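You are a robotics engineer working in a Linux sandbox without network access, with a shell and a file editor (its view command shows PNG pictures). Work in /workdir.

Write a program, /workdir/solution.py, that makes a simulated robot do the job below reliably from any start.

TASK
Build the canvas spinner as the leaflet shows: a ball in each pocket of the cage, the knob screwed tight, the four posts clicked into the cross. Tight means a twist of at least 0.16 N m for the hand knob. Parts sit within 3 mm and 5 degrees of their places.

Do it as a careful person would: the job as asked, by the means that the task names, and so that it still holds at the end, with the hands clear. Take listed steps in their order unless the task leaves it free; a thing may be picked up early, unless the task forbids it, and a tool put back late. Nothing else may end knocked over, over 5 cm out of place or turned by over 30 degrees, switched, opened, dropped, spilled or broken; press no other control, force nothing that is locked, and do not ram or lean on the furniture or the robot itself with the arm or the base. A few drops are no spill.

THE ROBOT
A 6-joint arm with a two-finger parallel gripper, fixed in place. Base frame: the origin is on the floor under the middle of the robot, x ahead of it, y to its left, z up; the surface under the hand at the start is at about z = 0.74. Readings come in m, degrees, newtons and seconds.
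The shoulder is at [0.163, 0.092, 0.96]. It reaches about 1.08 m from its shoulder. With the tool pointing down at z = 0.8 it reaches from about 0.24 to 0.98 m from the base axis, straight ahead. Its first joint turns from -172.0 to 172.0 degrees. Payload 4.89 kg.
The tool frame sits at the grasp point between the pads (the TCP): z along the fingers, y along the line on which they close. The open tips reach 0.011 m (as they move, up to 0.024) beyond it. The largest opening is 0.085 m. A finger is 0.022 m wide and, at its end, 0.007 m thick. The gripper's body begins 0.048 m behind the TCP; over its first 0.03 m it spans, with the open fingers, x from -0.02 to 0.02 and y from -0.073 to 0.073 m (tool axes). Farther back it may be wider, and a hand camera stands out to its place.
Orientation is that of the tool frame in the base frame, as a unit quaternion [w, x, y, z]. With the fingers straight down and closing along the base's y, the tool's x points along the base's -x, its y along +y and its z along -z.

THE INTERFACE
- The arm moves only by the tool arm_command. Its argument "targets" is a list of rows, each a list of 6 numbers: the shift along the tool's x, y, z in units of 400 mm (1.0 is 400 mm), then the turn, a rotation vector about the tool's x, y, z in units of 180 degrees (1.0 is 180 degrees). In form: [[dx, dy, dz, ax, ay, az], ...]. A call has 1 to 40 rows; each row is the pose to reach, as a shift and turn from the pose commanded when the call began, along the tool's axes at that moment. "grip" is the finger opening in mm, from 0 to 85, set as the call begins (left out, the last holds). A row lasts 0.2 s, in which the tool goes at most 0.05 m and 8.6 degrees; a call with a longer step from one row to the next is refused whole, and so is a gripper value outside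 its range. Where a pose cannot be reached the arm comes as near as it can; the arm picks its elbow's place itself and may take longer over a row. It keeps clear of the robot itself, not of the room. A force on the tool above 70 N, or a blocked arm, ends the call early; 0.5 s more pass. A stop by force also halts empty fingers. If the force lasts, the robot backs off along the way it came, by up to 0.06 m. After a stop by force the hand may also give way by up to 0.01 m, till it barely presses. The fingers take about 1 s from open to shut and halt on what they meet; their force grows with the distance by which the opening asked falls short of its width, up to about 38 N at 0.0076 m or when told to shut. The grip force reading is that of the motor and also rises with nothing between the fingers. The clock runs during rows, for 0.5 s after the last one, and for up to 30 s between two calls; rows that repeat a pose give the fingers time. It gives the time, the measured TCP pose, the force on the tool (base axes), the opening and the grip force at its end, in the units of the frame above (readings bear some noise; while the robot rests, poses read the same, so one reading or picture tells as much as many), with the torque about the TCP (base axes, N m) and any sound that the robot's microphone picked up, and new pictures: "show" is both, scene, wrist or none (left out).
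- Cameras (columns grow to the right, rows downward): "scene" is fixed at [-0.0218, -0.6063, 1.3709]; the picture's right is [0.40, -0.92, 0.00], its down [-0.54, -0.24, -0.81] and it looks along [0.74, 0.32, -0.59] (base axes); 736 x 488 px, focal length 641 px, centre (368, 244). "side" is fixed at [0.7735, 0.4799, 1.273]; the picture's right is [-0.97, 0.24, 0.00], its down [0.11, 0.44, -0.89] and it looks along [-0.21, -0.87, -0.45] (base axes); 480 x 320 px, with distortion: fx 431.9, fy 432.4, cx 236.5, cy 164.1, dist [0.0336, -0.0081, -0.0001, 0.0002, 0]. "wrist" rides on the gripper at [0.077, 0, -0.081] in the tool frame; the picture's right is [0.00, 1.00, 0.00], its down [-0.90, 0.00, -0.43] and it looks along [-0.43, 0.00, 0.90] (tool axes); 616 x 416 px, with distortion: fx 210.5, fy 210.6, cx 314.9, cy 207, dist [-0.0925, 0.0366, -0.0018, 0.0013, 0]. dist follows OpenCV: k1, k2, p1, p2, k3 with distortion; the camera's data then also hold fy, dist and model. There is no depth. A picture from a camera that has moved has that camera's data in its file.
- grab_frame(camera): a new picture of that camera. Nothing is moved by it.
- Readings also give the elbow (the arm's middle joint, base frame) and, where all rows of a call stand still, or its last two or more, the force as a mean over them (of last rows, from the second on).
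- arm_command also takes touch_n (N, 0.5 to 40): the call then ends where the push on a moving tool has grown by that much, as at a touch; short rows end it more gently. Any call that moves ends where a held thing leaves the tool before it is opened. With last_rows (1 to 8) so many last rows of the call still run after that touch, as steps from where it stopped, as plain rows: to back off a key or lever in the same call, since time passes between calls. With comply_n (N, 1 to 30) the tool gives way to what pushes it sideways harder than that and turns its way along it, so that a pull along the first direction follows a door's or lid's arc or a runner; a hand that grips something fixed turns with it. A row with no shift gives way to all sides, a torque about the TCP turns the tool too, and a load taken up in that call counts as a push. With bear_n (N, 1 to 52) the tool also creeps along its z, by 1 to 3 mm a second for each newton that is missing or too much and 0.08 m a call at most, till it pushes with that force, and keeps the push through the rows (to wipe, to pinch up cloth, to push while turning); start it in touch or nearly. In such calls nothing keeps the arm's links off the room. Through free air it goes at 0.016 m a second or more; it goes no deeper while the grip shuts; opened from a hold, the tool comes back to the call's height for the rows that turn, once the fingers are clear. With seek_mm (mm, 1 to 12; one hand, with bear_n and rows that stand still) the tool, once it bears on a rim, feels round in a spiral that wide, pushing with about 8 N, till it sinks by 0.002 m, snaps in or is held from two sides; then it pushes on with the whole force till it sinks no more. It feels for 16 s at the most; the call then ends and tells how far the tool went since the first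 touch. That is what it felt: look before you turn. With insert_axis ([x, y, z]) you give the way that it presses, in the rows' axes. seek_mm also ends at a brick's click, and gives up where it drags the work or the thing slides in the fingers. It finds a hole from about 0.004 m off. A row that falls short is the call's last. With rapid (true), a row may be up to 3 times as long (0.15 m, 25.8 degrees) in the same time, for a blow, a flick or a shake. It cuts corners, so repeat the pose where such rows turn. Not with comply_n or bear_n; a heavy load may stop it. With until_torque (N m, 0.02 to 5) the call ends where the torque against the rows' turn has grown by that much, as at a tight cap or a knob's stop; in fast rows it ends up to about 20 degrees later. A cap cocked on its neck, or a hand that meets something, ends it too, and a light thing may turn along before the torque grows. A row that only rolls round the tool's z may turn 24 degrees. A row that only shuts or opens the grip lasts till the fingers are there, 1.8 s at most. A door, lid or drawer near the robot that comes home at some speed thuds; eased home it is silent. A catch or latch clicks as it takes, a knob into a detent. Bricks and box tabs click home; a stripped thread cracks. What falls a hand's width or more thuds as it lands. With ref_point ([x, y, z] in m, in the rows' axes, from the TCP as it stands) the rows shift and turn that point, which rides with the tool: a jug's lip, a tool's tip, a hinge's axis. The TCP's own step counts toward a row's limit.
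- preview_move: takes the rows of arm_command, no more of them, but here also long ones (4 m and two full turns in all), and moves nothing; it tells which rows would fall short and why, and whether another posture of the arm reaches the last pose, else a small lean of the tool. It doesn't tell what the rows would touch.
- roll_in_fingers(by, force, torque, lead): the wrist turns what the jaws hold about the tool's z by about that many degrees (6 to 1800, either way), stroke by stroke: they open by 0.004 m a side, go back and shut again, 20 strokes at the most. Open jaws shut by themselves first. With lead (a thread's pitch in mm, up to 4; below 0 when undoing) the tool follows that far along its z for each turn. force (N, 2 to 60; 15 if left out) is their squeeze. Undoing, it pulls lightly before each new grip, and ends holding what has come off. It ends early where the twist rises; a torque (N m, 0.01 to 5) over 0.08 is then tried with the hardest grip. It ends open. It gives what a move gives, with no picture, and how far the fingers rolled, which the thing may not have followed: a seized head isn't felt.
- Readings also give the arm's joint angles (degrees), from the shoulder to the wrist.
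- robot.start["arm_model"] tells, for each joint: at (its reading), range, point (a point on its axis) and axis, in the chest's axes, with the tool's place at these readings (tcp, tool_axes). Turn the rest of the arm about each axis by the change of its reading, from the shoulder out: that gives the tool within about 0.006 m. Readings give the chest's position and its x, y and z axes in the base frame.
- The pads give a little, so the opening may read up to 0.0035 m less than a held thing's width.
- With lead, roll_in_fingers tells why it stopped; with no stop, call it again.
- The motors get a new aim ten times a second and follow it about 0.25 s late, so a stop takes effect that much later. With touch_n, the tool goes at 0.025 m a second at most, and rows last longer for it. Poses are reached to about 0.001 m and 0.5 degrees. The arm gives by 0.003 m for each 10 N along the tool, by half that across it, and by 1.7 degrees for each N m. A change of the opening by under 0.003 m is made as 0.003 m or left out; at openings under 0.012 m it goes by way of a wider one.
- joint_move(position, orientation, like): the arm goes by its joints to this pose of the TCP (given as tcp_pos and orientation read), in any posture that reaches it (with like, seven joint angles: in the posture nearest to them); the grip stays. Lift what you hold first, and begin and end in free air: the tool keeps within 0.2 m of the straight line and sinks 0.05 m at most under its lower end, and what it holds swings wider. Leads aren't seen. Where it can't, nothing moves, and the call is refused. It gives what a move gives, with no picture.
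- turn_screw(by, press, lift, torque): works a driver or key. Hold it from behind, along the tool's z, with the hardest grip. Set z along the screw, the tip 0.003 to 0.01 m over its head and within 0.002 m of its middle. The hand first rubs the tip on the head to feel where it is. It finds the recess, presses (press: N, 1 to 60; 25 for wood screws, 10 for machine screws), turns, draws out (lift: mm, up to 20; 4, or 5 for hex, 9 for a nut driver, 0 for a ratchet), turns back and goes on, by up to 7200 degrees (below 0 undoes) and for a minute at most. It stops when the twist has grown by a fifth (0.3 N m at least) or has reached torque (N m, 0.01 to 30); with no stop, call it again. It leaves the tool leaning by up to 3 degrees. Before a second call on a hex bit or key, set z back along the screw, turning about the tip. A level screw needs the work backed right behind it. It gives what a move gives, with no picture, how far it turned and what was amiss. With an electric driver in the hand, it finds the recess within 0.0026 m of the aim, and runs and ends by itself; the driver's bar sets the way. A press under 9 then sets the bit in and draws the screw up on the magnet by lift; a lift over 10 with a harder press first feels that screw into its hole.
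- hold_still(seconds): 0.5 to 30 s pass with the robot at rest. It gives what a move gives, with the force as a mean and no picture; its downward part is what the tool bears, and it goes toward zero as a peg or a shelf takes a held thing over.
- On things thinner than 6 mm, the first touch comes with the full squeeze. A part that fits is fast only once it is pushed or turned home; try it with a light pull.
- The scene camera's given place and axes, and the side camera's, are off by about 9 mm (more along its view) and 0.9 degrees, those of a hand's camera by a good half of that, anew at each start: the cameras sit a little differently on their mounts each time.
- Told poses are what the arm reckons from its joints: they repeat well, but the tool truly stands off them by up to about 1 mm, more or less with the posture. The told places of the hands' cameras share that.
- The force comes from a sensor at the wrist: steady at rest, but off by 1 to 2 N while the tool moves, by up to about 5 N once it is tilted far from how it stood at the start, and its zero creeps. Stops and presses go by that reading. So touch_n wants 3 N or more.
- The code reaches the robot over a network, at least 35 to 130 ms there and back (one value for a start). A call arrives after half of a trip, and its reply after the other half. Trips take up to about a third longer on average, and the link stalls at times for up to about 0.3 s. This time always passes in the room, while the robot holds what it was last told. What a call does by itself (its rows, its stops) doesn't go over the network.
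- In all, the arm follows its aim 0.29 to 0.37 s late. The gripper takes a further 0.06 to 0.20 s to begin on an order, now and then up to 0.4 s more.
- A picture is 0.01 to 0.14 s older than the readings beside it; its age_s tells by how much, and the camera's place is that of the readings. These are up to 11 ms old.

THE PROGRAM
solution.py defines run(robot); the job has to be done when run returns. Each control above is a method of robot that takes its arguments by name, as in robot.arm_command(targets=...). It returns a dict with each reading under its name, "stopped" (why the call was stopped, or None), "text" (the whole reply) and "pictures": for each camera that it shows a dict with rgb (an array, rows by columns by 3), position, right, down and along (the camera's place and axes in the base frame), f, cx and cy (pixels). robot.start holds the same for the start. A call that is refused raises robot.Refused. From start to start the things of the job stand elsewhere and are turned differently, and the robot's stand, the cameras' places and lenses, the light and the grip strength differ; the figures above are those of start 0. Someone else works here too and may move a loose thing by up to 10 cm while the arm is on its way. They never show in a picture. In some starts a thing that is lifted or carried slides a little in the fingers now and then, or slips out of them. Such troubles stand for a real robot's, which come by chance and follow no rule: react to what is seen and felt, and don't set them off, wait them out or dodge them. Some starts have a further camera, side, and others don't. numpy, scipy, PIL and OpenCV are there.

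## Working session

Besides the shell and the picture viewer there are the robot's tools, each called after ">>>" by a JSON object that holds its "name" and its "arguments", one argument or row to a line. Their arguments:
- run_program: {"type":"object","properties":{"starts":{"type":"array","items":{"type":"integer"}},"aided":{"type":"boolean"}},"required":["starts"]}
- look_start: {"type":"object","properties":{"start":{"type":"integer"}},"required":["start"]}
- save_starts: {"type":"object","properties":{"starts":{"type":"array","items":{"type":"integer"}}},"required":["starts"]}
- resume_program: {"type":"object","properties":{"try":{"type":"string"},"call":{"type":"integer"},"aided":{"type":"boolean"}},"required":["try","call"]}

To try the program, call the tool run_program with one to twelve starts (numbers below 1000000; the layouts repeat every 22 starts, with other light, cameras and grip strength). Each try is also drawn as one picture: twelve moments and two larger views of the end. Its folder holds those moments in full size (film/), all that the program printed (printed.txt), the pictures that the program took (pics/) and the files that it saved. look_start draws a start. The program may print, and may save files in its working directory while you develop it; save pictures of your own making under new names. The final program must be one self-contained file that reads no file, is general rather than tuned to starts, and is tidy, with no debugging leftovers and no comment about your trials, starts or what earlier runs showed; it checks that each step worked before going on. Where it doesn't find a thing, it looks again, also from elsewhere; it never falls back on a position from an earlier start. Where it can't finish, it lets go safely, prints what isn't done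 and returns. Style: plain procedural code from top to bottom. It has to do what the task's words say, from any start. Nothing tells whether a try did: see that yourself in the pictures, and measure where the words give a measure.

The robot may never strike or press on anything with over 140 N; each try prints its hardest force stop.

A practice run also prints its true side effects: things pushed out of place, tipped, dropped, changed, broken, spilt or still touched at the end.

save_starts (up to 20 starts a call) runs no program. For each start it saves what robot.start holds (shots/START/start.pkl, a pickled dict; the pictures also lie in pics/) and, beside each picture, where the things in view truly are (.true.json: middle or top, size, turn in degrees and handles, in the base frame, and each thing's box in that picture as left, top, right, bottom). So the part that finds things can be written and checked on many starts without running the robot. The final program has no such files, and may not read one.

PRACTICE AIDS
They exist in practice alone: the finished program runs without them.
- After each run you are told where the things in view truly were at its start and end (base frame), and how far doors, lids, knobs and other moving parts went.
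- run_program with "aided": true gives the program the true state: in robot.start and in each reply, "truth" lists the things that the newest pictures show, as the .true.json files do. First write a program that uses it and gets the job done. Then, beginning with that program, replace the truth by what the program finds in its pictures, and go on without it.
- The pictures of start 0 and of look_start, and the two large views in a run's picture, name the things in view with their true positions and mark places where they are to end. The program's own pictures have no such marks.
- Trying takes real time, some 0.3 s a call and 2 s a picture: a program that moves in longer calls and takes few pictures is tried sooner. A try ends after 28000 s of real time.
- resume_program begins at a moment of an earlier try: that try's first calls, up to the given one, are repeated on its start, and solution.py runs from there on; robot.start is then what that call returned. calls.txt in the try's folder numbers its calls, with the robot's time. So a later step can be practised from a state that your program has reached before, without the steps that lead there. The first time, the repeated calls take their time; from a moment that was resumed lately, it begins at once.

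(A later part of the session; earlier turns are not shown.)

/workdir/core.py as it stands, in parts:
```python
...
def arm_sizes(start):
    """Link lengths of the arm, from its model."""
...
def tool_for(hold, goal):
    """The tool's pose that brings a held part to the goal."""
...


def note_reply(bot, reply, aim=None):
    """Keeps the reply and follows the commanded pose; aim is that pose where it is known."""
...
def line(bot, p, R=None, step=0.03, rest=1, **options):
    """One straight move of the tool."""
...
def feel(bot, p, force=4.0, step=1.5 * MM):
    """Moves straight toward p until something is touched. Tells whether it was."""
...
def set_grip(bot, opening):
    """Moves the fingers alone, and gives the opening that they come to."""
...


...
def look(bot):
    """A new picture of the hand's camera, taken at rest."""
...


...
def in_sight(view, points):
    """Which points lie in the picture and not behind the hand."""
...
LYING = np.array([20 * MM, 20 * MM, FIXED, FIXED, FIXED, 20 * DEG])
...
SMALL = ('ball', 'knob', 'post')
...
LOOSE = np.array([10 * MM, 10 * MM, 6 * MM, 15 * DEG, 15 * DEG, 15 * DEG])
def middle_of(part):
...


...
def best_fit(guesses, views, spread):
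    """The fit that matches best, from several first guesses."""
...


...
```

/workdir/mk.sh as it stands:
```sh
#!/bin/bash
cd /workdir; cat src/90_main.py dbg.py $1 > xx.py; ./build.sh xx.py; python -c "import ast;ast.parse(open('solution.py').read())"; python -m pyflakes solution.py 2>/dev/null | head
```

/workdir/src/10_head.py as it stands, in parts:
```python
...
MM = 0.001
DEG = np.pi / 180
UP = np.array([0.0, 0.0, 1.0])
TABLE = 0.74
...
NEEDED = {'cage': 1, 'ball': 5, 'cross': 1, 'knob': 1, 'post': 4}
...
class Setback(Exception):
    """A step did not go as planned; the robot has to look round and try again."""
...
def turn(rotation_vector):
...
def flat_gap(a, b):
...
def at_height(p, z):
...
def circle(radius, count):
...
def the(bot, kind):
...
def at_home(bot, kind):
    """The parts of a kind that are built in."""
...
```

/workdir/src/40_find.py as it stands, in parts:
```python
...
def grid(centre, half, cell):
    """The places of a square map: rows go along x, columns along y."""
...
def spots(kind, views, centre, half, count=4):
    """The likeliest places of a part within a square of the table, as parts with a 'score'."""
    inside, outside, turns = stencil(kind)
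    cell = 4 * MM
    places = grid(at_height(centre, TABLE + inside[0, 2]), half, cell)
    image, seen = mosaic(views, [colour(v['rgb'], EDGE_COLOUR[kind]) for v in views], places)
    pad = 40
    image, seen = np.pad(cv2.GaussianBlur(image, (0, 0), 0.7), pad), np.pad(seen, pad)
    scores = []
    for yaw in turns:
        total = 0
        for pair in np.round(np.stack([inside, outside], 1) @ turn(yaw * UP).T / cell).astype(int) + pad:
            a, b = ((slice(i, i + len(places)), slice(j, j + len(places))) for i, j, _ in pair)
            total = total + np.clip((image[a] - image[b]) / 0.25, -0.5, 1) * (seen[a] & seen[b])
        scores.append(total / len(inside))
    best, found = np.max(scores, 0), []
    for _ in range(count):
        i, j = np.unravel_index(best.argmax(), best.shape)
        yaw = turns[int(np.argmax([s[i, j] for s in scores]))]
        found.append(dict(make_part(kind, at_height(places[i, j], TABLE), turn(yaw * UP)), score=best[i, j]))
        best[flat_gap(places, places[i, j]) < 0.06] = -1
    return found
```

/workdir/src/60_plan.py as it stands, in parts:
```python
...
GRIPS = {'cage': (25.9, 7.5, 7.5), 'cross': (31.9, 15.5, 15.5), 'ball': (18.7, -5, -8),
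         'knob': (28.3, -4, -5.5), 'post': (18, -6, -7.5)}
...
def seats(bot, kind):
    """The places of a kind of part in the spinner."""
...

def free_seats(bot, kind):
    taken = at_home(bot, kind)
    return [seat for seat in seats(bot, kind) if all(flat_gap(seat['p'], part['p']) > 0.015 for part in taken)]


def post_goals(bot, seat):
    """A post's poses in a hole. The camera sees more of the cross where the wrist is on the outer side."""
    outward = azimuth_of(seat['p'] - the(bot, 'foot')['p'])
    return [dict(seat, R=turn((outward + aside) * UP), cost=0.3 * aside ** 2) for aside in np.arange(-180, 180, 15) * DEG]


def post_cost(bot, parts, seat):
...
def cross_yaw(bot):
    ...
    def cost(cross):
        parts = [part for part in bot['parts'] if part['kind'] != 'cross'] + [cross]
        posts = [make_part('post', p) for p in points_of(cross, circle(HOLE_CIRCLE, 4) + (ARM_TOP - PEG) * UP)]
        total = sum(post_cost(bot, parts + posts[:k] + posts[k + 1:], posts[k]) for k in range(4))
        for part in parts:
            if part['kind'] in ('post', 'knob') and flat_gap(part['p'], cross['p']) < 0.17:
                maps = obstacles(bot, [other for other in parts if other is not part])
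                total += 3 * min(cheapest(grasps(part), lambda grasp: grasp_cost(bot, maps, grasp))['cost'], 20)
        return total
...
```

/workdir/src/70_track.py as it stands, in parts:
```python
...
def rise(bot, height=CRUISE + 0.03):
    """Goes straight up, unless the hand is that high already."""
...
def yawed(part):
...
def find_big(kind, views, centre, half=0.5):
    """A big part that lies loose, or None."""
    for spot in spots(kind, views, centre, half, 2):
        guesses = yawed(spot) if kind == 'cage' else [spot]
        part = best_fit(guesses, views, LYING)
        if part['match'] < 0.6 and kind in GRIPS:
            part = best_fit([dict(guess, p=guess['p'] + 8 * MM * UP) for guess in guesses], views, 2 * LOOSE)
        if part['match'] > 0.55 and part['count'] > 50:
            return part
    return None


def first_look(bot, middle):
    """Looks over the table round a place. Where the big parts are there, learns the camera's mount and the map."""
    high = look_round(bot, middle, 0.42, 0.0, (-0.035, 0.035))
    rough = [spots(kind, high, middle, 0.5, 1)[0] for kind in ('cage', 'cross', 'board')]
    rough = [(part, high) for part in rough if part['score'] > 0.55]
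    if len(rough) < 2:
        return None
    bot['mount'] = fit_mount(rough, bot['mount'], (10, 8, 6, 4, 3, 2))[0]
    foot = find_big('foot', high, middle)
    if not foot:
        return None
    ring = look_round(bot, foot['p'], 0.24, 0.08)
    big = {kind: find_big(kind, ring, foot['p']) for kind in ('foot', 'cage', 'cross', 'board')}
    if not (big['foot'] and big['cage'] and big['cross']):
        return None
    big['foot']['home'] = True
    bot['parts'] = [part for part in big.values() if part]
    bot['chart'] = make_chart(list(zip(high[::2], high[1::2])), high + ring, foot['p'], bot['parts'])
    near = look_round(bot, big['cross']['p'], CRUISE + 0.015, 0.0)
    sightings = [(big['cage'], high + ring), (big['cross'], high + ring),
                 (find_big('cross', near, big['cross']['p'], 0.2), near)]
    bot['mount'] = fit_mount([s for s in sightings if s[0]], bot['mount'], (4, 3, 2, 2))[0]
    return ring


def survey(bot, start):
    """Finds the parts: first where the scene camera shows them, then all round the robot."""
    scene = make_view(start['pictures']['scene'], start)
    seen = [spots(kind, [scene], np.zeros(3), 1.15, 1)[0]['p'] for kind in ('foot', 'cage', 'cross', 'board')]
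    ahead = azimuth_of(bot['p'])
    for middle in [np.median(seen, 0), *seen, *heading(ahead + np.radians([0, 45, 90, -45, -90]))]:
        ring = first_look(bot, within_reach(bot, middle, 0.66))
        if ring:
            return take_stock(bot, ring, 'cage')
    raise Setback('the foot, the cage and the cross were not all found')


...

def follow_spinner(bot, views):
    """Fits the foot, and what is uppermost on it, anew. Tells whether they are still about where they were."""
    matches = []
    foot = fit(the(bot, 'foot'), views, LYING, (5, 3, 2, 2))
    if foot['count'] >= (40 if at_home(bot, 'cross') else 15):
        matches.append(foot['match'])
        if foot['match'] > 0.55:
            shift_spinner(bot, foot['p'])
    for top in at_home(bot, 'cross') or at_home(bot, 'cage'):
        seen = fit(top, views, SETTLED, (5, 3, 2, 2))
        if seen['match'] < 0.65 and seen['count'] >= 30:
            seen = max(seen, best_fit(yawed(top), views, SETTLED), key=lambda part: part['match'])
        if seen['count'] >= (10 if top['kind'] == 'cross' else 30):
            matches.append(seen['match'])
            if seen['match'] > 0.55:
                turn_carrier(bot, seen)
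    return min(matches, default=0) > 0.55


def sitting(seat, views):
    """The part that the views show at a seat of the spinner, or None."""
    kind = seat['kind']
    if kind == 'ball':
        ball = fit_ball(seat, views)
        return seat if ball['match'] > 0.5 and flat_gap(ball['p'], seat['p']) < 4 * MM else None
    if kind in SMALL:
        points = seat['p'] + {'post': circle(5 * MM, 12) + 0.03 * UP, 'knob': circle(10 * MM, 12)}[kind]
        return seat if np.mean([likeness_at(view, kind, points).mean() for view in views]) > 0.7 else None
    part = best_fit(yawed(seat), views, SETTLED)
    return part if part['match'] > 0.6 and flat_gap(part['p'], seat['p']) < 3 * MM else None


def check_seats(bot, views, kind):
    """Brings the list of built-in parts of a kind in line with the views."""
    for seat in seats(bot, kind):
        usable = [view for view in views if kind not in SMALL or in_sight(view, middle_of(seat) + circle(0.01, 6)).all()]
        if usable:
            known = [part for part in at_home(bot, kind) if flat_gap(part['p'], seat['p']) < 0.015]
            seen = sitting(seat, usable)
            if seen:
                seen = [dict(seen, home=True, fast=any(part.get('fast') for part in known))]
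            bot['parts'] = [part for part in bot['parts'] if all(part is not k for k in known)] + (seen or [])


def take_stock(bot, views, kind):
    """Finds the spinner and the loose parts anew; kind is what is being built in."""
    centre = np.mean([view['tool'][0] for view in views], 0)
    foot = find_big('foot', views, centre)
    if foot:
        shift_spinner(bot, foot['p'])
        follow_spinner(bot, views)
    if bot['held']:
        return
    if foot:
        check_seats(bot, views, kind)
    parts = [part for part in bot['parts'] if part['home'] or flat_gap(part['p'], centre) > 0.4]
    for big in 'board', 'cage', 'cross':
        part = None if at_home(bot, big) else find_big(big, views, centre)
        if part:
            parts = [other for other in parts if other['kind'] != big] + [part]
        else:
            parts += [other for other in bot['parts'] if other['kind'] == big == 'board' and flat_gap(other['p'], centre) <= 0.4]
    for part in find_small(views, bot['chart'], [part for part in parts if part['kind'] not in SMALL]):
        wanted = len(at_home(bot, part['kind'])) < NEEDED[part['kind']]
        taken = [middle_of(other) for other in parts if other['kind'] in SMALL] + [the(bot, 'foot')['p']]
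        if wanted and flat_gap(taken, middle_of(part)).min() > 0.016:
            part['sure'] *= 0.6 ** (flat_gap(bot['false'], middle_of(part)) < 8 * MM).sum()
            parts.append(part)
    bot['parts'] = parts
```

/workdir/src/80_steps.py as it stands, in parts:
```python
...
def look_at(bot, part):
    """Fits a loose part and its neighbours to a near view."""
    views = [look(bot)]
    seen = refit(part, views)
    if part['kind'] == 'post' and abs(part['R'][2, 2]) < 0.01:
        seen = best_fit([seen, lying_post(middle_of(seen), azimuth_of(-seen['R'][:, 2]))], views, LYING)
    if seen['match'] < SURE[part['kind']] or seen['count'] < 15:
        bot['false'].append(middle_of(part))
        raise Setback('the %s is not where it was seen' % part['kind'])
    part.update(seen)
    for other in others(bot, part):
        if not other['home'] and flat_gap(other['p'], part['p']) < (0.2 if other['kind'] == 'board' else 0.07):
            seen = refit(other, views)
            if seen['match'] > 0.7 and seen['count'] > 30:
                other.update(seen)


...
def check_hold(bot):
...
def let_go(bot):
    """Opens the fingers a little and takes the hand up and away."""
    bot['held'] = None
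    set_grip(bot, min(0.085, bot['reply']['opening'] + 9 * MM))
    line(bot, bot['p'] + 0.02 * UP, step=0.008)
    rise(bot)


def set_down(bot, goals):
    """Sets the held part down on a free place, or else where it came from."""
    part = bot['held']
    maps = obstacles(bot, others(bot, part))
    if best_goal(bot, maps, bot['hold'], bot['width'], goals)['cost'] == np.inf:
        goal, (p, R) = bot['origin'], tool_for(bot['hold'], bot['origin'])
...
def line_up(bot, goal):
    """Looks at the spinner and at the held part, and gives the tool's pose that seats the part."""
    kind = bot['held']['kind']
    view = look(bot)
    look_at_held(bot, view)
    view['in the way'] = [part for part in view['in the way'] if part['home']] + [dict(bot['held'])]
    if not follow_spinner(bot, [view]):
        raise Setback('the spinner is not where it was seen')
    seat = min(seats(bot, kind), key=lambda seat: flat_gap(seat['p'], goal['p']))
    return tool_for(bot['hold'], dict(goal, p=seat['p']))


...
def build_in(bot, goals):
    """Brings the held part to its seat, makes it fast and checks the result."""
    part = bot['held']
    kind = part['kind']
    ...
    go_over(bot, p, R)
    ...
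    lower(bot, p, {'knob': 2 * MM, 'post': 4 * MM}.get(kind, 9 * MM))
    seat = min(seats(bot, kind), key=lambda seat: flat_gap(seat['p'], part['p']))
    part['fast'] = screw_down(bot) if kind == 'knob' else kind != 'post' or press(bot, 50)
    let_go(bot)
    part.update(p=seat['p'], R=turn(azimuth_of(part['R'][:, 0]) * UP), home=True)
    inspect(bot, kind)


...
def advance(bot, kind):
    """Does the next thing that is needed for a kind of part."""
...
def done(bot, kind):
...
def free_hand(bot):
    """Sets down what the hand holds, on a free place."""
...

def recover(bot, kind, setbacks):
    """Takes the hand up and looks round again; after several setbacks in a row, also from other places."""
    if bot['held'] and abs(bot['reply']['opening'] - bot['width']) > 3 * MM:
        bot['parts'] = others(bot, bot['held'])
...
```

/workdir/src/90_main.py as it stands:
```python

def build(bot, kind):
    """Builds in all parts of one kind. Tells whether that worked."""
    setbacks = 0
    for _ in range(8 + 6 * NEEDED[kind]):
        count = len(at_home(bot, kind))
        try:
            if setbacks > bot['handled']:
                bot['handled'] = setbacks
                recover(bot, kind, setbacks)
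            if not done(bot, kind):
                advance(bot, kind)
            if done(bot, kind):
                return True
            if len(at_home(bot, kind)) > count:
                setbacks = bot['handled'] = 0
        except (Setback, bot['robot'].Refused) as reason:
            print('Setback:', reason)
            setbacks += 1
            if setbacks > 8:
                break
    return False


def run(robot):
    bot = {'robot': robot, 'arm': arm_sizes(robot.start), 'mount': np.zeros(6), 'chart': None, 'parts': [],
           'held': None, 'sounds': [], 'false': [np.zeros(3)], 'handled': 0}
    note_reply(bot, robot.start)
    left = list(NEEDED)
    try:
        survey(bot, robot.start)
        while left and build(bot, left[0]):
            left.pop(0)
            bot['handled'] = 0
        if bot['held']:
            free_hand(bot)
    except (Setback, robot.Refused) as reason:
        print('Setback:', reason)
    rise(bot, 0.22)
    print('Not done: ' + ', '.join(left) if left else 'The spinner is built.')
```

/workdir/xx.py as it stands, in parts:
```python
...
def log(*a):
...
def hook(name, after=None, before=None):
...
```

View /workdir/v/a.png

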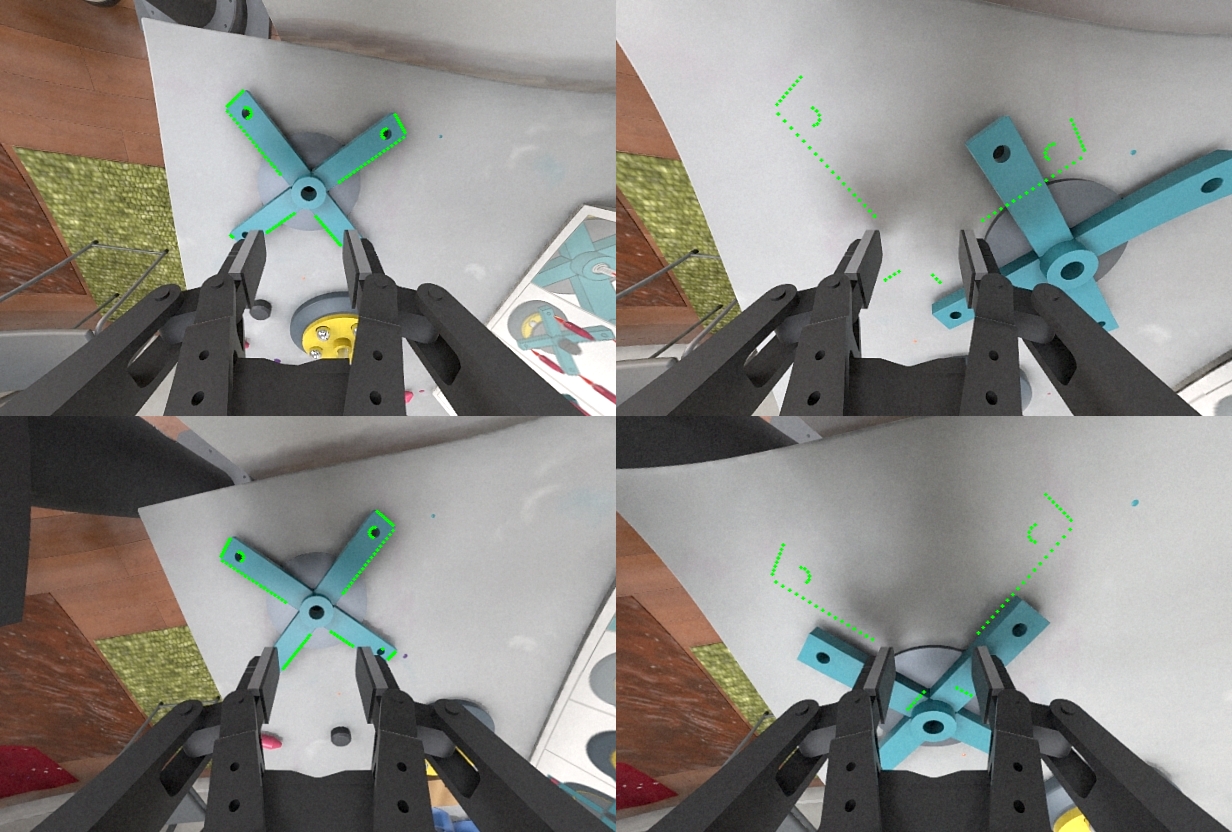

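```bash
cd /workdir && cp -r src /tmp/src_bak1 && python - <<'E'
import re
def sub(f,a,b):
    s=open('src/'+f).read(); assert s.count(a)==1,(f,a,s.count(a)); open('src/'+f,'w').write(s.replace(a,b))
sub('10_head.py',"part['p']\n\n\n\ndef the","part['p']\n\n\ndef the")
sub('40_find.py','''    """The likeliest places of a part within a square of the table, as parts with a 'score'."""''','''    """The likeliest places of a part within a level square, as parts with a 'score'."""''')
sub('40_find.py',"places = grid(at_height(centre, TABLE + inside[0, 2]), half, cell)","places = grid(centre + inside[0, 2] * UP, half, cell)")
sub('40_find.py',"at_height(places[i, j], TABLE)","at_height(places[i, j], centre[2])")
sub('70_track.py','''    """A big part that lies loose, or None."""
    for spot in spots(kind, views, centre, half, 2):
        guesses = yawed(spot) if kind == 'cage' else [spot]
        part = best_fit(guesses, views, LYING)
        if part['match'] < 0.6 and kind in GRIPS:
            part = best_fit([dict(guess, p=guess['p'] + 8 * MM * UP) for guess in guesses], views, 2 * LOOSE)
        if part['match'] > 0.55 and part['count'] > 50:
            return part
    return None
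''','''    """A big part that lies on the table or, if it is one that is carried, has come to lie higher; or None."""
    for height in (0, 0.01, 0.025, 0.045, 0.065) if kind in GRIPS else (0,):
        for spot in spots(kind, views, at_height(centre, TABLE + height), half, 2):
            part = best_fit(yawed(spot) if kind == 'cage' else [spot], views, 2 * LOOSE if height else LYING)
            if part['match'] > (0.6 if kind in GRIPS else 0.55) and part['count'] > 50:
                return part
    return None
''')
sub('70_track.py',"spots(kind, high, middle, 0.5, 1)[0]","spots(kind, high, at_height(middle, TABLE), 0.5, 1)[0]")
sub('70_track.py',"spots(kind, [scene], np.zeros(3), 1.15, 1)","spots(kind, [scene], TABLE * UP, 1.15, 1)")
sub('70_track.py','''def follow_spinner(bot, views):
    """Fits the foot, and what is uppermost on it, anew. Tells whether they are still about where they were."""
''','''def follow_spinner(bot, views):
    """Fits the foot, and what is uppermost on it, anew.

    Tells whether they are still about where they were; None where too little of them is in sight.
    """
''')
sub('70_track.py',"    return min(matches, default=0) > 0.55\n","    return bool(min(matches) > 0.55) if matches else None\n")
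sub('70_track.py',"ball['match'] > 0.5 and","ball['match'] > 0.62 and")
sub('70_track.py','''        usable = [view for view in views if kind not in SMALL or in_sight(view, middle_of(seat) + circle(0.01, 6)).all()]
''','''        around = middle_of(seat) + circle(0.01, 6)
        usable = [view for view in views if kind not in SMALL or in_sight(view, around).all()]
''')
sub('70_track.py','''    parts = [part for part in bot['parts'] if part['home'] or flat_gap(part['p'], centre) > 0.4]
''','''    parts = [part for part in bot['parts']
             if part['home'] or part['kind'] == 'board' or flat_gap(part['p'], centre) > 0.4]
''')
sub('70_track.py','''        else:
            parts += [other for other in bot['parts'] if other['kind'] == big == 'board' and flat_gap(other['p'], centre) <= 0.4]
''','')
sub('60_plan.py','''    return [dict(seat, R=turn((outward + aside) * UP), cost=0.3 * aside ** 2) for aside in np.arange(-180, 180, 15) * DEG]
''','''    return [dict(seat, R=turn((outward + aside) * UP), cost=0.3 * aside ** 2)
            for aside in np.arange(-180, 180, 15) * DEG]
''')
sub('80_steps.py','''    seat = min(seats(bot, kind), key=lambda seat: flat_gap(seat['p'], goal['p']))
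    return tool_for(bot['hold'], dict(goal, p=seat['p']))
''','''    return tool_for(bot['hold'], dict(goal, p=nearest_seat(bot, kind, goal['p'])))
''')
sub('60_plan.py','''def free_seats(bot, kind):''','''def nearest_seat(bot, kind, p):
    return min((seat['p'] for seat in seats(bot, kind)), key=lambda seat: flat_gap(seat, p))


def free_seats(bot, kind):''')
sub('80_steps.py','''    seat = min(seats(bot, kind), key=lambda seat: flat_gap(seat['p'], part['p']))
    part['fast']''','''    seat = nearest_seat(bot, kind, part['p'])
    if follow_spinner(bot, [look(bot)]) is False or flat_gap(nearest_seat(bot, kind, seat), seat) > 5 * MM:
        raise Setback('the spinner has moved under the %s' % kind)
    part['fast']''')
sub('80_steps.py',"part.update(p=seat['p'], R=turn","part.update(p=seat, R=turn")
open('src/90_main.py','w').write('''

def build(bot, kind):
    """Builds in all parts of one kind, looking round anew after each setback. Tells whether that worked."""
    setbacks, upset = 0, False
    for _ in range(10 + 6 * NEEDED[kind]):
        count = len(at_home(bot, kind))
        try:
            if upset:
                recover(bot, kind, setbacks)
            if not done(bot, kind):
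                advance(bot, kind)
            upset = False
        except (Setback, bot['robot'].Refused) as reason:
            print('Setback:', reason)
            setbacks, upset = setbacks + 1, True
        if done(bot, kind) and not upset:
            return True
        if len(at_home(bot, kind)) > count and not upset:
            setbacks = 0
        if setbacks > 8:
            break
    return False


def withdraw(bot):
    """Sets down whatever the hand still holds, and takes the hand clear of the work."""
    try:
        back_off(bot)
        if bot['held']:
            free_hand(bot)
    except (Setback, bot['robot'].Refused):
        feel(bot, at_height(bot['p'], TABLE + 0.03), step=5 * MM)
        let_go(bot)
    rise(bot, 0.22)


def run(robot):
    bot = {'robot': robot, 'arm': arm_sizes(robot.start), 'mount': np.zeros(6), 'chart': None,
           'parts': [], 'held': None, 'sounds': [], 'false': [np.zeros(3)]}
    note_reply(bot, robot.start)
    left = list(NEEDED)
    try:
        survey(bot, robot.start)
        while left and build(bot, left[0]):
            left.pop(0)
    except (Setback, robot.Refused) as reason:
        print('Setback:', reason)
    withdraw(bot)
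    print('Not done: ' + ', '.join(left) if left else 'The spinner is built.')
''')
sub('80_steps.py','''def recover(bot, kind, setbacks):
    """Takes the hand up and looks round again; after several setbacks in a row, also from other places."""
    if bot['held'] and''','''def back_off(bot):
    """Forgets a part that has slipped out, frees the fingers unless they hold one, and takes the hand up."""
    if bot['held'] and''')
sub('80_steps.py','''    rise(bot)
    foot = the(bot, 'foot')['p']
    if bot['held']:''','''    rise(bot)


def recover(bot, kind, setbacks):
    """Looks round again after a setback; after several in a row, also from other places."""
    back_off(bot)
    foot = the(bot, 'foot')['p']
    if bot['held']:''')
E
cat > faults.py <<'E'

# ======== fault injection
import os
START = int(os.getcwd().split('start')[-1].split('/')[0])
FAULTS = eval(open('/workdir/faults.txt').read()).get(START, []) if False else FAULT_TABLE.get(START, [])
PICKS = {}
def _count(r, bot, plan):
    if bot['held']: PICKS[bot['held']['kind']] = PICKS.get(bot['held']['kind'], 0) + 1
hook('pick_up', _count)
def armed(bot, where, kind=None):
    kind = kind or (bot['held'] and bot['held']['kind'])
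    f = (kind, PICKS.get(kind), where)
    if f in FAULTS:
        FAULTS.remove(f); log('  ! FAULT', f, bot['p']); return True
def slip(bot):
    set_grip(bot, bot['reply']['opening'] + 8 * MM); line(bot, bot['p'], rest=3); set_grip(bot, 0)
    bot['reply']['stopped'] = 'injected slip'
_follow = follow
def follow(bot, poses, *a, **k):
    for where, n in ('lift', 10), ('carry', 45), ('near', 72):
        if armed(bot, where):
            _follow(bot, poses[:n], *a, **k); slip(bot); return False
    return _follow(bot, poses, *a, **k)
_lower = lower
def lower(bot, p, slack):
    if armed(bot, 'over'): slip(bot); check_hold(bot)
    return _lower(bot, p, slack)
_press = press
def press(bot, most):
    return False if armed(bot, 'noclick') else _press(bot, most)
_screw = screw_down
def screw_down(bot):
    if armed(bot, 'loose'):
        bot['held'] = None; note_reply(bot, bot['robot'].roll_in_fingers(by=360, force=15, torque=0.27, lead=1.25)); return False
    return _screw(bot)
E
sed -i "s|^FAULTS = .*|FAULTS = FAULT_TABLE.get(START, [])|" faults.py
cat > mkf.sh <<'E'
#!/bin/bash
# usage: mkf.sh '{start: [(kind, nth pick, where)]}'
cd /workdir; (echo "FAULT_TABLE = $1"; cat faults.py) > /tmp/f.py; ./mk.sh /tmp/f.py
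E
chmod +x mkf.sh; ./mk.sh; awk 'length>120{print FILENAME": "FNR}' src/*.py
```

```text
(no output)
```

>>> {"name": "run_program", "arguments": {
  "starts": [225,236,237,238,239,240,241,242],
  "aided": true
}}

```text
start 225: the program ran to its end; ended at 1215 s after 449 calls; force stops 0; side effects: none; picture: runs/017_start225/film.png
truly, at the start (base frame, m): spinner foot middle [0.488, 0.418, 0.778], turned 10.0 degrees; ball cage middle [0.363, 0.607, 0.748], turned 10.0 degrees; spinner cross middle [0.29, 0.372, 0.752], turned 45.0 degrees; steel ball middle [0.468, 0.246, 0.749], turned -100.0 degrees; steel ball middle [0.629, 0.454, 0.762], turned 66.0 degrees; steel ball middle [0.695, 0.596, 0.749], turned 0.0 degrees; steel ball middle [0.636, 0.38, 0.762], turned 158.0 degrees; steel ball middle [0.534, 0.256, 0.749], turned 88.0 degrees; hand knob middle [0.534, 0.628, 0.747], turned -112.0 degrees; canvas post middle [0.677, 0.274, 0.749], turned 160.0 degrees; canvas post middle [0.621, 0.627, 0.749], turned -88.0 degrees; canvas post middle [0.548, 0.557, 0.749], turned 82.0 degrees; canvas post middle [0.489, 0.561, 0.749], turned 160.0 degrees; date stamp middle [0.02, 0.6, 0.948], turned 0.0 degrees; label card middle [-0.03, 0.42, 0.911], turned 0.0 degrees; spinner leaflet middle [0.482, 0.784, 0.873], turned 0.0 degrees
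truly, at the end (base frame, m): spinner foot middle [0.488, 0.418, 0.778], turned 10.0 degrees; ball cage middle [0.488, 0.418, 0.77], turned -4.0 degrees; spinner cross middle [0.488, 0.417, 0.793], turned 44.0 degrees; steel ball middle [0.526, 0.426, 0.771], turned 95.0 degrees; steel ball middle [0.452, 0.433, 0.771], turned -121.0 degrees; steel ball middle [0.463, 0.388, 0.771], turned -39.0 degrees; steel ball middle [0.508, 0.386, 0.771], turned 146.0 degrees; steel ball middle [0.492, 0.457, 0.771], turned -52.0 degrees; hand knob middle [0.488, 0.418, 0.813], turned -112.0 degrees; canvas post middle [0.547, 0.355, 0.808], turned -23.0 degrees; canvas post middle [0.429, 0.48, 0.808], turned 104.0 degrees; canvas post middle [0.55, 0.477, 0.808], turned 96.0 degrees; canvas post middle [0.425, 0.358, 0.808], turned -47.0 degrees; parts board middle [0.67, 0.442, 0.746], turned 0.0 degrees; yellow t-shirt middle [0.862, 0.367, 0.762], its own corners (two of the hem, then the upper outer ends) [[0.811, 0.343, 0.743], [0.866, 0.373, 0.742], [0.894, 0.305, 0.741], [0.818, 0.482, 0.741]], the middle of its top edge [0.907, 0.402, 0.742], 22% lying open; spinner leaflet middle [0.482, 0.784, 0.873], turned 0.0 degrees
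Setback: the spinner has moved under the ball
Setback: the spinner has moved under the ball
Setback: the spinner has moved under the ball
Setback: the spinner has moved under the ball
The spinner is built.

start 236: the program ran to its end; ended at 1747 s after 658 calls; force stops 0; side effects: none; picture: runs/017_start236/film.png
truly, at the start (base frame, m): spinner foot middle [0.0, 0.649, 0.778], turned 62.0 degrees; ball cage middle [-0.215, 0.601, 0.748], turned 54.0 degrees; spinner cross middle [-0.058, 0.468, 0.752], turned 90.0 degrees; steel ball middle [0.168, 0.57, 0.749], turned 17.0 degrees; steel ball middle [0.292, 0.69, 0.749], turned -47.0 degrees; steel ball middle [0.238, 0.584, 0.749], turned 47.0 degrees; steel ball middle [0.178, 0.803, 0.761], turned 1.0 degrees; steel ball middle [0.006, 0.923, 0.749], turned 124.0 degrees; hand knob middle [0.011, 0.856, 0.747], turned -141.0 degrees; canvas post middle [0.211, 0.618, 0.749], turned 52.0 degrees; canvas post middle [0.067, 0.753, 0.749], turned -108.0 degrees; canvas post middle [0.124, 0.545, 0.749], turned -115.0 degrees; canvas post middle [0.127, 0.607, 0.749], turned -129.0 degrees; date stamp middle [-0.41, 0.438, 0.948], turned 45.0 degrees; label card middle [-0.318, 0.276, 0.911], turned 45.0 degrees
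truly, at the end (base frame, m): spinner foot middle [0.0, 0.649, 0.778], turned 62.0 degrees; ball cage middle [0.0, 0.648, 0.77], turned 39.0 degrees; spinner cross middle [-0.001, 0.648, 0.793], turned 105.0 degrees; steel ball middle [0.037, 0.639, 0.771], turned 3.0 degrees; steel ball middle [0.001, 0.609, 0.771], turned -59.0 degrees; steel ball middle [-0.037, 0.634, 0.771], turned 68.0 degrees; steel ball middle [-0.025, 0.68, 0.771], turned -23.0 degrees; steel ball middle [0.021, 0.683, 0.771], turned 31.0 degrees; hand knob middle [0.0, 0.649, 0.813], turned -138.0 degrees; canvas post middle [-0.084, 0.626, 0.808], turned 176.0 degrees; canvas post middle [-0.023, 0.732, 0.808], turned 40.0 degrees; canvas post middle [0.082, 0.671, 0.808], turned 29.0 degrees; canvas post middle [0.021, 0.565, 0.808], turned 23.0 degrees; parts board middle [0.161, 0.786, 0.746], turned 45.0 degrees; spinner leaflet middle [-0.219, 0.874, 0.873], turned 46.0 degrees; blue cloth middle [0.192, 0.994, 0.757], its own corners [[0.167, 1.005, 0.741], [0.214, 1.111, 0.763], [0.148, 0.978, 0.767], [0.153, 0.879, 0.742]], 31% lying open
truly, parts that move: bottom right small drawer cabinet drawer slides from 0 (shut) to 125 (open) mm: 0 at the start, 0 to 0 on the way, 0 at the end; top sink unit drawer slides from 0 (shut) to 475 (open) mm: 0 at the start, 0 to 0 on the way, 0 at the end
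Setback: the spinner has moved under the ball
Setback: the spinner has moved under the ball
Setback: the spinner has moved under the ball
Setback: the spinner has moved under the ball
Setback: the spinner has moved under the ball
Setback: the spinner has moved under the ball
Setback: the spinner has moved under the ball
Setback: the spinner has moved under the ball
Setback: the spinner has moved under the ball
The spinner is built.

start 237: the program ran to its end; ended at 1340 s after 513 calls; force stops 0; side effects: none; picture: runs/017_start237/film.png
truly, at the start (base frame, m): spinner foot middle [0.149, 0.692, 0.778], turned 48.0 degrees; ball cage middle [-0.055, 0.677, 0.748], turned 45.0 degrees; spinner cross middle [0.083, 0.539, 0.752], turned 90.0 degrees; steel ball middle [0.355, 0.697, 0.749], turned -83.0 degrees; steel ball middle [0.288, 0.668, 0.749], turned -155.0 degrees; steel ball middle [0.226, 0.893, 0.762], turned 109.0 degrees; steel ball middle [0.329, 0.728, 0.749], turned 112.0 degrees; steel ball middle [0.167, 0.91, 0.749], turned 62.0 degrees; hand knob middle [0.298, 0.855, 0.76], turned 14.0 degrees; canvas post middle [0.037, 0.807, 0.749], turned 131.0 degrees; canvas post middle [0.173, 0.836, 0.749], turned -25.0 degrees; canvas post middle [0.447, 0.769, 0.749], turned 31.0 degrees; canvas post middle [0.283, 0.764, 0.749], turned -165.0 degrees; date stamp middle [-0.269, 0.509, 0.948], turned 45.0 degrees; label card middle [-0.177, 0.346, 0.911], turned 45.0 degrees; top sink unit drawer middle [-0.3, 0.373, 0.788], slid to 0.0 (shut 0.0, open 0.475)
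truly, at the end (base frame, m): spinner foot middle [0.149, 0.692, 0.778], turned 47.0 degrees; ball cage middle [0.149, 0.692, 0.77], turned 27.0 degrees; spinner cross middle [0.149, 0.692, 0.793], turned 119.0 degrees; steel ball middle [0.184, 0.674, 0.771], turned -94.0 degrees; steel ball middle [0.177, 0.722, 0.771], turned -124.0 degrees; steel ball middle [0.108, 0.686, 0.771], turned -106.0 degrees; steel ball middle [0.142, 0.654, 0.771], turned 118.0 degrees; steel ball middle [0.132, 0.728, 0.771], turned 147.0 degrees; hand knob middle [0.149, 0.692, 0.813], turned 16.0 degrees; canvas post middle [0.191, 0.617, 0.808], turned 8.0 degrees; canvas post middle [0.106, 0.766, 0.808], turned -172.0 degrees; canvas post middle [0.224, 0.734, 0.808], turned 8.0 degrees; canvas post middle [0.074, 0.649, 0.808], turned 125.0 degrees; parts board middle [0.298, 0.864, 0.746], turned 46.0 degrees; spinner leaflet middle [-0.044, 0.955, 0.873], turned 39.0 degrees; yellow t-shirt middle [0.491, 0.94, 0.762], its own corners (two of the hem, then the upper outer ends) [[0.472, 0.888, 0.743], [0.49, 0.947, 0.742], [0.558, 0.919, 0.741], [0.379, 0.99, 0.741]], the middle of its top edge [0.498, 0.997, 0.742], 22% lying open
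truly, parts that move: top sink unit drawer slides from 0 (shut) to 475 (open) mm: 0 at the start, 0 to 0 on the way, 0 at the end
Setback: the spinner has moved under the ball
Setback: the spinner has moved under the ball
Setback: the spinner has moved under the ball
Setback: the spinner has moved under the ball
Setback: the post has moved
The spinner is built.

start 238: the program ran to its end; ended at 1004 s after 364 calls; force stops 0; side effects: none; picture: runs/017_start238/film.png
truly, at the start (base frame, m): spinner foot middle [0.062, 0.687, 0.778], turned 45.0 degrees; ball cage middle [-0.174, 0.68, 0.748], turned -111.0 degrees; spinner cross middle [-0.023, 0.503, 0.752], turned 90.0 degrees; steel ball middle [0.221, 0.718, 0.749], turned -78.0 degrees; steel ball middle [-0.01, 0.765, 0.749], turned -99.0 degrees; steel ball middle [0.066, 0.793, 0.749], turned 58.0 degrees; steel ball middle [0.147, 0.588, 0.749], turned -37.0 degrees; steel ball middle [0.037, 0.933, 0.749], turned -11.0 degrees; hand knob middle [-0.022, 0.846, 0.747], turned 179.0 degrees; canvas post middle [0.308, 0.795, 0.749], turned -70.0 degrees; canvas post middle [0.189, 0.64, 0.749], turned 16.0 degrees; canvas post middle [0.065, 0.85, 0.749], turned -91.0 degrees; canvas post middle [0.289, 0.704, 0.749], turned -108.0 degrees; label card middle [-0.283, 0.311, 0.911], turned 45.0 degrees; date stamp middle [-0.375, 0.474, 0.948], turned 45.0 degrees
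truly, at the end (base frame, m): spinner foot middle [0.062, 0.687, 0.778], turned 45.0 degrees; ball cage middle [0.062, 0.687, 0.77], turned -132.0 degrees; spinner cross middle [0.062, 0.687, 0.793], turned 106.0 degrees; steel ball middle [0.095, 0.707, 0.771], turned 87.0 degrees; steel ball middle [0.092, 0.66, 0.771], turned -126.0 degrees; steel ball middle [0.054, 0.726, 0.771], turned 40.0 degrees; steel ball middle [0.023, 0.691, 0.771], turned -43.0 degrees; steel ball middle [0.047, 0.651, 0.771], turned -34.0 degrees; hand knob middle [0.062, 0.687, 0.813], turned -179.0 degrees; canvas post middle [0.308, 0.795, 0.749], turned -70.0 degrees; canvas post middle [-0.021, 0.664, 0.808], turned 142.0 degrees; canvas post middle [0.085, 0.604, 0.808], turned -9.0 degrees; canvas post middle [0.039, 0.77, 0.808], turned 6.0 degrees; parts board middle [0.197, 0.822, 0.746], turned 45.0 degrees; blue cloth middle [0.228, 1.03, 0.757], its own corners [[0.202, 1.04, 0.741], [0.249, 1.146, 0.763], [0.183, 1.014, 0.767], [0.189, 0.914, 0.742]], 31% lying open; yellow t-shirt middle [0.385, 0.904, 0.762], its own corners (two of the hem, then the upper outer ends) [[0.366, 0.852, 0.743], [0.384, 0.911, 0.742], [0.452, 0.883, 0.741], [0.273, 0.955, 0.741]], the middle of its top edge [0.393, 0.961, 0.742], 22% lying open
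truly, parts that move: bottom right small drawer cabinet drawer slides from 0 (shut) to 125 (open) mm: 0 at the start, 0 to 0 on the way, 0 at the end; top sink unit drawer slides from 0 (shut) to 475 (open) mm: 0 at the start, 0 to 0 on the way, 0 at the end
Setback: no post is seen that the hand can take
Setback: no post is seen that the hand can take
Setback: no post is seen that the hand can take
Setback: no post is seen that the hand can take
Setback: no post is seen that the hand can take
Setback: no post is seen that the hand can take
Setback: no post is seen that the hand can take
Setback: no post is seen that the hand can take
Setback: no post is seen that the hand can take
Not done: post

start 239: the program ran to its end; ended at 1279 s after 479 calls; force stops 0; side effects: none; picture: runs/017_start239/film.png
truly, at the start (base frame, m): spinner foot middle [0.632, 0.063, 0.778], turned -40.0 degrees; ball cage middle [0.602, 0.305, 0.748], turned 139.0 degrees; spinner cross middle [0.468, 0.129, 0.752], turned 0.0 degrees; steel ball middle [0.635, -0.099, 0.749], turned -43.0 degrees; steel ball middle [0.82, 0.051, 0.749], turned 124.0 degrees; steel ball middle [0.782, 0.023, 0.749], turned 137.0 degrees; steel ball middle [0.696, -0.229, 0.749], turned 150.0 degrees; steel ball middle [0.742, 0.177, 0.749], turned 24.0 degrees; hand knob middle [0.598, -0.147, 0.747], turned 34.0 degrees; canvas post middle [0.916, 0.062, 0.749], turned 81.0 degrees; canvas post middle [0.693, -0.065, 0.749], turned 146.0 degrees; canvas post middle [0.716, 0.24, 0.749], turned 103.0 degrees; canvas post middle [0.81, 0.117, 0.749], turned -96.0 degrees; parts board middle [0.786, -0.091, 0.746], turned -45.0 degrees
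truly, at the end (base frame, m): spinner foot middle [0.632, 0.063, 0.778], turned -40.0 degrees; ball cage middle [0.632, 0.063, 0.77], turned 141.0 degrees; spinner cross middle [0.632, 0.063, 0.793], turned 46.0 degrees; steel ball middle [0.607, 0.032, 0.771], turned -36.0 degrees; steel ball middle [0.593, 0.077, 0.771], turned 163.0 degrees; steel ball middle [0.635, 0.104, 0.771], turned 149.0 degrees; steel ball middle [0.671, 0.073, 0.771], turned -30.0 degrees; steel ball middle [0.654, 0.029, 0.771], turned 13.0 degrees; hand knob middle [0.632, 0.063, 0.813], turned 34.0 degrees; canvas post middle [0.57, 0.123, 0.808], turned 70.0 degrees; canvas post middle [0.694, 0.003, 0.808], turned -70.0 degrees; canvas post middle [0.692, 0.125, 0.808], turned -41.0 degrees; canvas post middle [0.572, 0.001, 0.808], turned -74.0 degrees; parts board middle [0.786, -0.091, 0.746], turned -45.0 degrees; spinner leaflet middle [0.895, 0.287, 0.873], turned -45.0 degrees; blue cloth middle [0.994, -0.122, 0.757], its own corners [[1.005, -0.096, 0.741], [1.111, -0.143, 0.763], [0.978, -0.077, 0.767], [0.879, -0.083, 0.742]], 31% lying open
truly, parts that move: top sink unit drawer slides from 0 (shut) to 475 (open) mm: 0 at the start, 0 to 0 on the way, 0 at the end
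Setback: the spinner has moved under the ball
Setback: the spinner has moved under the ball
Setback: the spinner has moved under the ball
Setback: the spinner has moved under the ball
The spinner is built.

start 240: the program ran to its end; ended at 914 s after 359 calls; force stops 0; side effects: none; picture: runs/017_start240/film.png
truly, at the start (base frame, m): spinner foot middle [0.077, 0.608, 0.778], turned 48.0 degrees; ball cage middle [-0.202, 0.584, 0.748], turned 50.0 degrees; spinner cross middle [-0.023, 0.433, 0.752], turned 90.0 degrees; steel ball middle [0.262, 0.595, 0.749], turned 65.0 degrees; steel ball middle [-0.088, 0.731, 0.749], turned -148.0 degrees; steel ball middle [0.131, 0.702, 0.749], turned -146.0 degrees; steel ball middle [-0.008, 0.762, 0.749], turned -2.0 degrees; steel ball middle [-0.117, 0.642, 0.749], turned -178.0 degrees; hand knob middle [0.076, 0.894, 0.747], turned -61.0 degrees; canvas post middle [0.337, 0.637, 0.749], turned 142.0 degrees; canvas post middle [-0.023, 0.674, 0.749], turned 141.0 degrees; canvas post middle [0.028, 0.833, 0.749], turned 66.0 degrees; canvas post middle [0.203, 0.517, 0.749], turned 163.0 degrees; parts board middle [0.197, 0.751, 0.746], turned 45.0 degrees; yellow t-shirt middle [0.385, 0.833, 0.762], its own corners (two of the hem, then the upper outer ends) [[0.366, 0.781, 0.743], [0.384, 0.84, 0.742], [0.452, 0.813, 0.741], [0.273, 0.884, 0.741]], the middle of its top edge [0.393, 0.89, 0.742], 22% lying open
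truly, at the end (base frame, m): spinner foot middle [0.077, 0.608, 0.778], turned 48.0 degrees; ball cage middle [0.077, 0.609, 0.77], turned 24.0 degrees; spinner cross middle [-0.023, 0.433, 0.752], turned 90.0 degrees; steel ball middle [-0.067, 0.5, 0.749], turned -175.0 degrees; steel ball middle [0.005, 0.487, 0.749], turned -27.0 degrees; steel ball middle [0.131, 0.702, 0.749], turned -146.0 degrees; steel ball middle [-0.089, 0.571, 0.749], turned 132.0 degrees; steel ball middle [-0.104, 0.646, 0.749], turned 77.0 degrees; hand knob middle [0.076, 0.894, 0.747], turned -61.0 degrees; canvas post middle [0.337, 0.637, 0.749], turned 142.0 degrees; canvas post middle [-0.023, 0.674, 0.749], turned 141.0 degrees; canvas post middle [0.028, 0.833, 0.749], turned 66.0 degrees; canvas post middle [0.203, 0.517, 0.749], turned 163.0 degrees; date stamp middle [-0.375, 0.403, 0.948], turned 45.0 degrees; label card middle [-0.283, 0.24, 0.911], turned 45.0 degrees; spinner leaflet middle [-0.168, 0.869, 0.873], turned 45.0 degrees
truly, parts that move: top sink unit drawer slides from 0 (shut) to 475 (open) mm: 0 at the start, 0 to 0 on the way, 0 at the end; bottom right small drawer cabinet drawer slides from 0 (shut) to 125 (open) mm: 0 at the start, 0 to 0 on the way, 0 at the end
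Setback: the spinner has moved under the ball
Setback: the spinner has moved under the ball
Setback: the spinner has moved under the ball
Setback: the spinner has moved under the ball
Setback: the spinner has moved under the ball
Setback: the spinner has moved under the ball
Setback: the spinner has moved under the ball
Setback: the spinner has moved under the ball
Setback: the spinner has moved under the ball
Not done: ball, cross, knob, post

start 241: the program ran to its end; ended at 562 s after 230 calls; force stops 0; side effects: none; picture: runs/017_start241/film.png
truly, at the start (base frame, m): spinner foot middle [0.062, 0.758, 0.778], turned 45.0 degrees; ball cage middle [-0.157, 0.785, 0.748], turned 42.0 degrees; spinner cross middle [-0.062, 0.585, 0.752], turned 120.0 degrees; steel ball middle [0.165, 0.867, 0.762], turned -141.0 degrees; steel ball middle [0.23, 0.67, 0.749], turned -26.0 degrees; steel ball middle [-0.033, 0.864, 0.749], turned 93.0 degrees; steel ball middle [0.203, 0.714, 0.749], turned 51.0 degrees; steel ball middle [0.088, 0.884, 0.749], turned -159.0 degrees; hand knob middle [0.272, 0.894, 0.755], turned -30.0 degrees; canvas post middle [0.112, 0.644, 0.749], turned 75.0 degrees; canvas post middle [-0.066, 0.893, 0.749], turned 126.0 degrees; canvas post middle [0.012, 0.974, 0.749], turned 107.0 degrees; canvas post middle [0.331, 0.776, 0.749], turned -36.0 degrees
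truly, at the end (base frame, m): spinner foot middle [0.062, 0.758, 0.778], turned 45.0 degrees; ball cage middle [0.062, 0.758, 0.77], turned 28.0 degrees; spinner cross middle [0.063, 0.758, 0.793], turned 135.0 degrees; steel ball middle [0.023, 0.752, 0.771], turned -146.0 degrees; steel ball middle [0.056, 0.719, 0.771], turned -64.0 degrees; steel ball middle [0.044, 0.794, 0.771], turned 60.0 degrees; steel ball middle [0.098, 0.74, 0.771], turned 25.0 degrees; steel ball middle [0.09, 0.788, 0.771], turned 171.0 degrees; hand knob middle [0.272, 0.894, 0.755], turned -30.0 degrees; canvas post middle [0.112, 0.644, 0.749], turned 75.0 degrees; canvas post middle [-0.066, 0.893, 0.749], turned 126.0 degrees; canvas post middle [0.012, 0.974, 0.749], turned 107.0 degrees; canvas post middle [0.331, 0.776, 0.749], turned -36.0 degrees; parts board middle [0.197, 0.892, 0.746], turned 45.0 degrees; blue cloth middle [0.228, 1.1, 0.757], its own corners [[0.202, 1.111, 0.741], [0.249, 1.217, 0.763], [0.183, 1.084, 0.767], [0.189, 0.985, 0.742]], 31% lying open; yellow t-shirt middle [0.385, 0.975, 0.762], its own corners (two of the hem, then the upper outer ends) [[0.366, 0.923, 0.743], [0.384, 0.982, 0.742], [0.452, 0.954, 0.741], [0.273, 1.025, 0.741]], the middle of its top edge [0.393, 1.032, 0.742], 22% lying open
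truly, parts that move: top sink unit drawer slides from 0 (shut) to 475 (open) mm: 0 at the start, 0 to 0 on the way, 0 at the end; bottom right small drawer cabinet drawer slides from 0 (shut) to 125 (open) mm: 0 at the start, 0 to 0 on the way, 0 at the end
Setback: no knob is seen that the hand can take
Setback: no knob is seen that the hand can take
Setback: no knob is seen that the hand can take
Setback: no knob is seen that the hand can take
Setback: no knob is seen that the hand can take
Setback: no knob is seen that the hand can take
Setback: no knob is seen that the hand can take
Setback: no knob is seen that the hand can take
Setback: no knob is seen that the hand can take
Not done: knob, post

start 242: the program ran to its end; ended at 994 s after 364 calls; force stops 0; side effects: none; picture: runs/017_start242/film.png
truly, at the start (base frame, m): spinner foot middle [0.681, -0.345, 0.778], turned -113.0 degrees; ball cage middle [0.922, -0.317, 0.748], turned -129.0 degrees; spinner cross middle [0.765, -0.185, 0.752], turned -90.0 degrees; steel ball middle [0.407, -0.414, 0.749], turned -74.0 degrees; steel ball middle [0.629, -0.466, 0.749], turned -134.0 degrees; steel ball middle [0.705, -0.6, 0.749], turned 42.0 degrees; steel ball middle [0.579, -0.649, 0.749], turned 75.0 degrees; steel ball middle [0.805, -0.415, 0.749], turned -137.0 degrees; hand knob middle [0.726, -0.521, 0.747], turned 150.0 degrees; canvas post middle [0.552, -0.42, 0.749], turned 141.0 degrees; canvas post middle [0.473, -0.518, 0.749], turned 48.0 degrees; canvas post middle [0.485, -0.337, 0.749], turned 57.0 degrees; canvas post middle [0.566, -0.239, 0.749], turned -121.0 degrees
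truly, at the end (base frame, m): spinner foot middle [0.681, -0.345, 0.778], turned -113.0 degrees; ball cage middle [0.682, -0.346, 0.77], turned -127.0 degrees; spinner cross middle [0.681, -0.345, 0.793], turned -60.0 degrees; steel ball middle [0.714, -0.37, 0.771], turned 38.0 degrees; steel ball middle [0.667, -0.384, 0.771], turned -94.0 degrees; steel ball middle [0.671, -0.307, 0.771], turned 28.0 degrees; steel ball middle [0.64, -0.345, 0.771], turned 88.0 degrees; steel ball middle [0.715, -0.323, 0.771], turned -131.0 degrees; hand knob middle [0.681, -0.345, 0.813], turned 150.0 degrees; canvas post middle [0.638, -0.271, 0.808], turned 23.0 degrees; canvas post middle [0.606, -0.388, 0.808], turned -96.0 degrees; canvas post middle [0.755, -0.302, 0.808], turned 94.0 degrees; canvas post middle [0.724, -0.419, 0.808], turned -121.0 degrees; parts board middle [0.546, -0.503, 0.746], turned -135.0 degrees; spinner leaflet middle [0.897, -0.616, 0.873], turned -135.0 degrees; blue cloth middle [0.515, -0.711, 0.757], its own corners [[0.54, -0.722, 0.741], [0.493, -0.828, 0.763], [0.559, -0.695, 0.767], [0.554, -0.596, 0.742]], 31% lying open
Setback: the spinner has moved under the ball
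The spinner is built.
```

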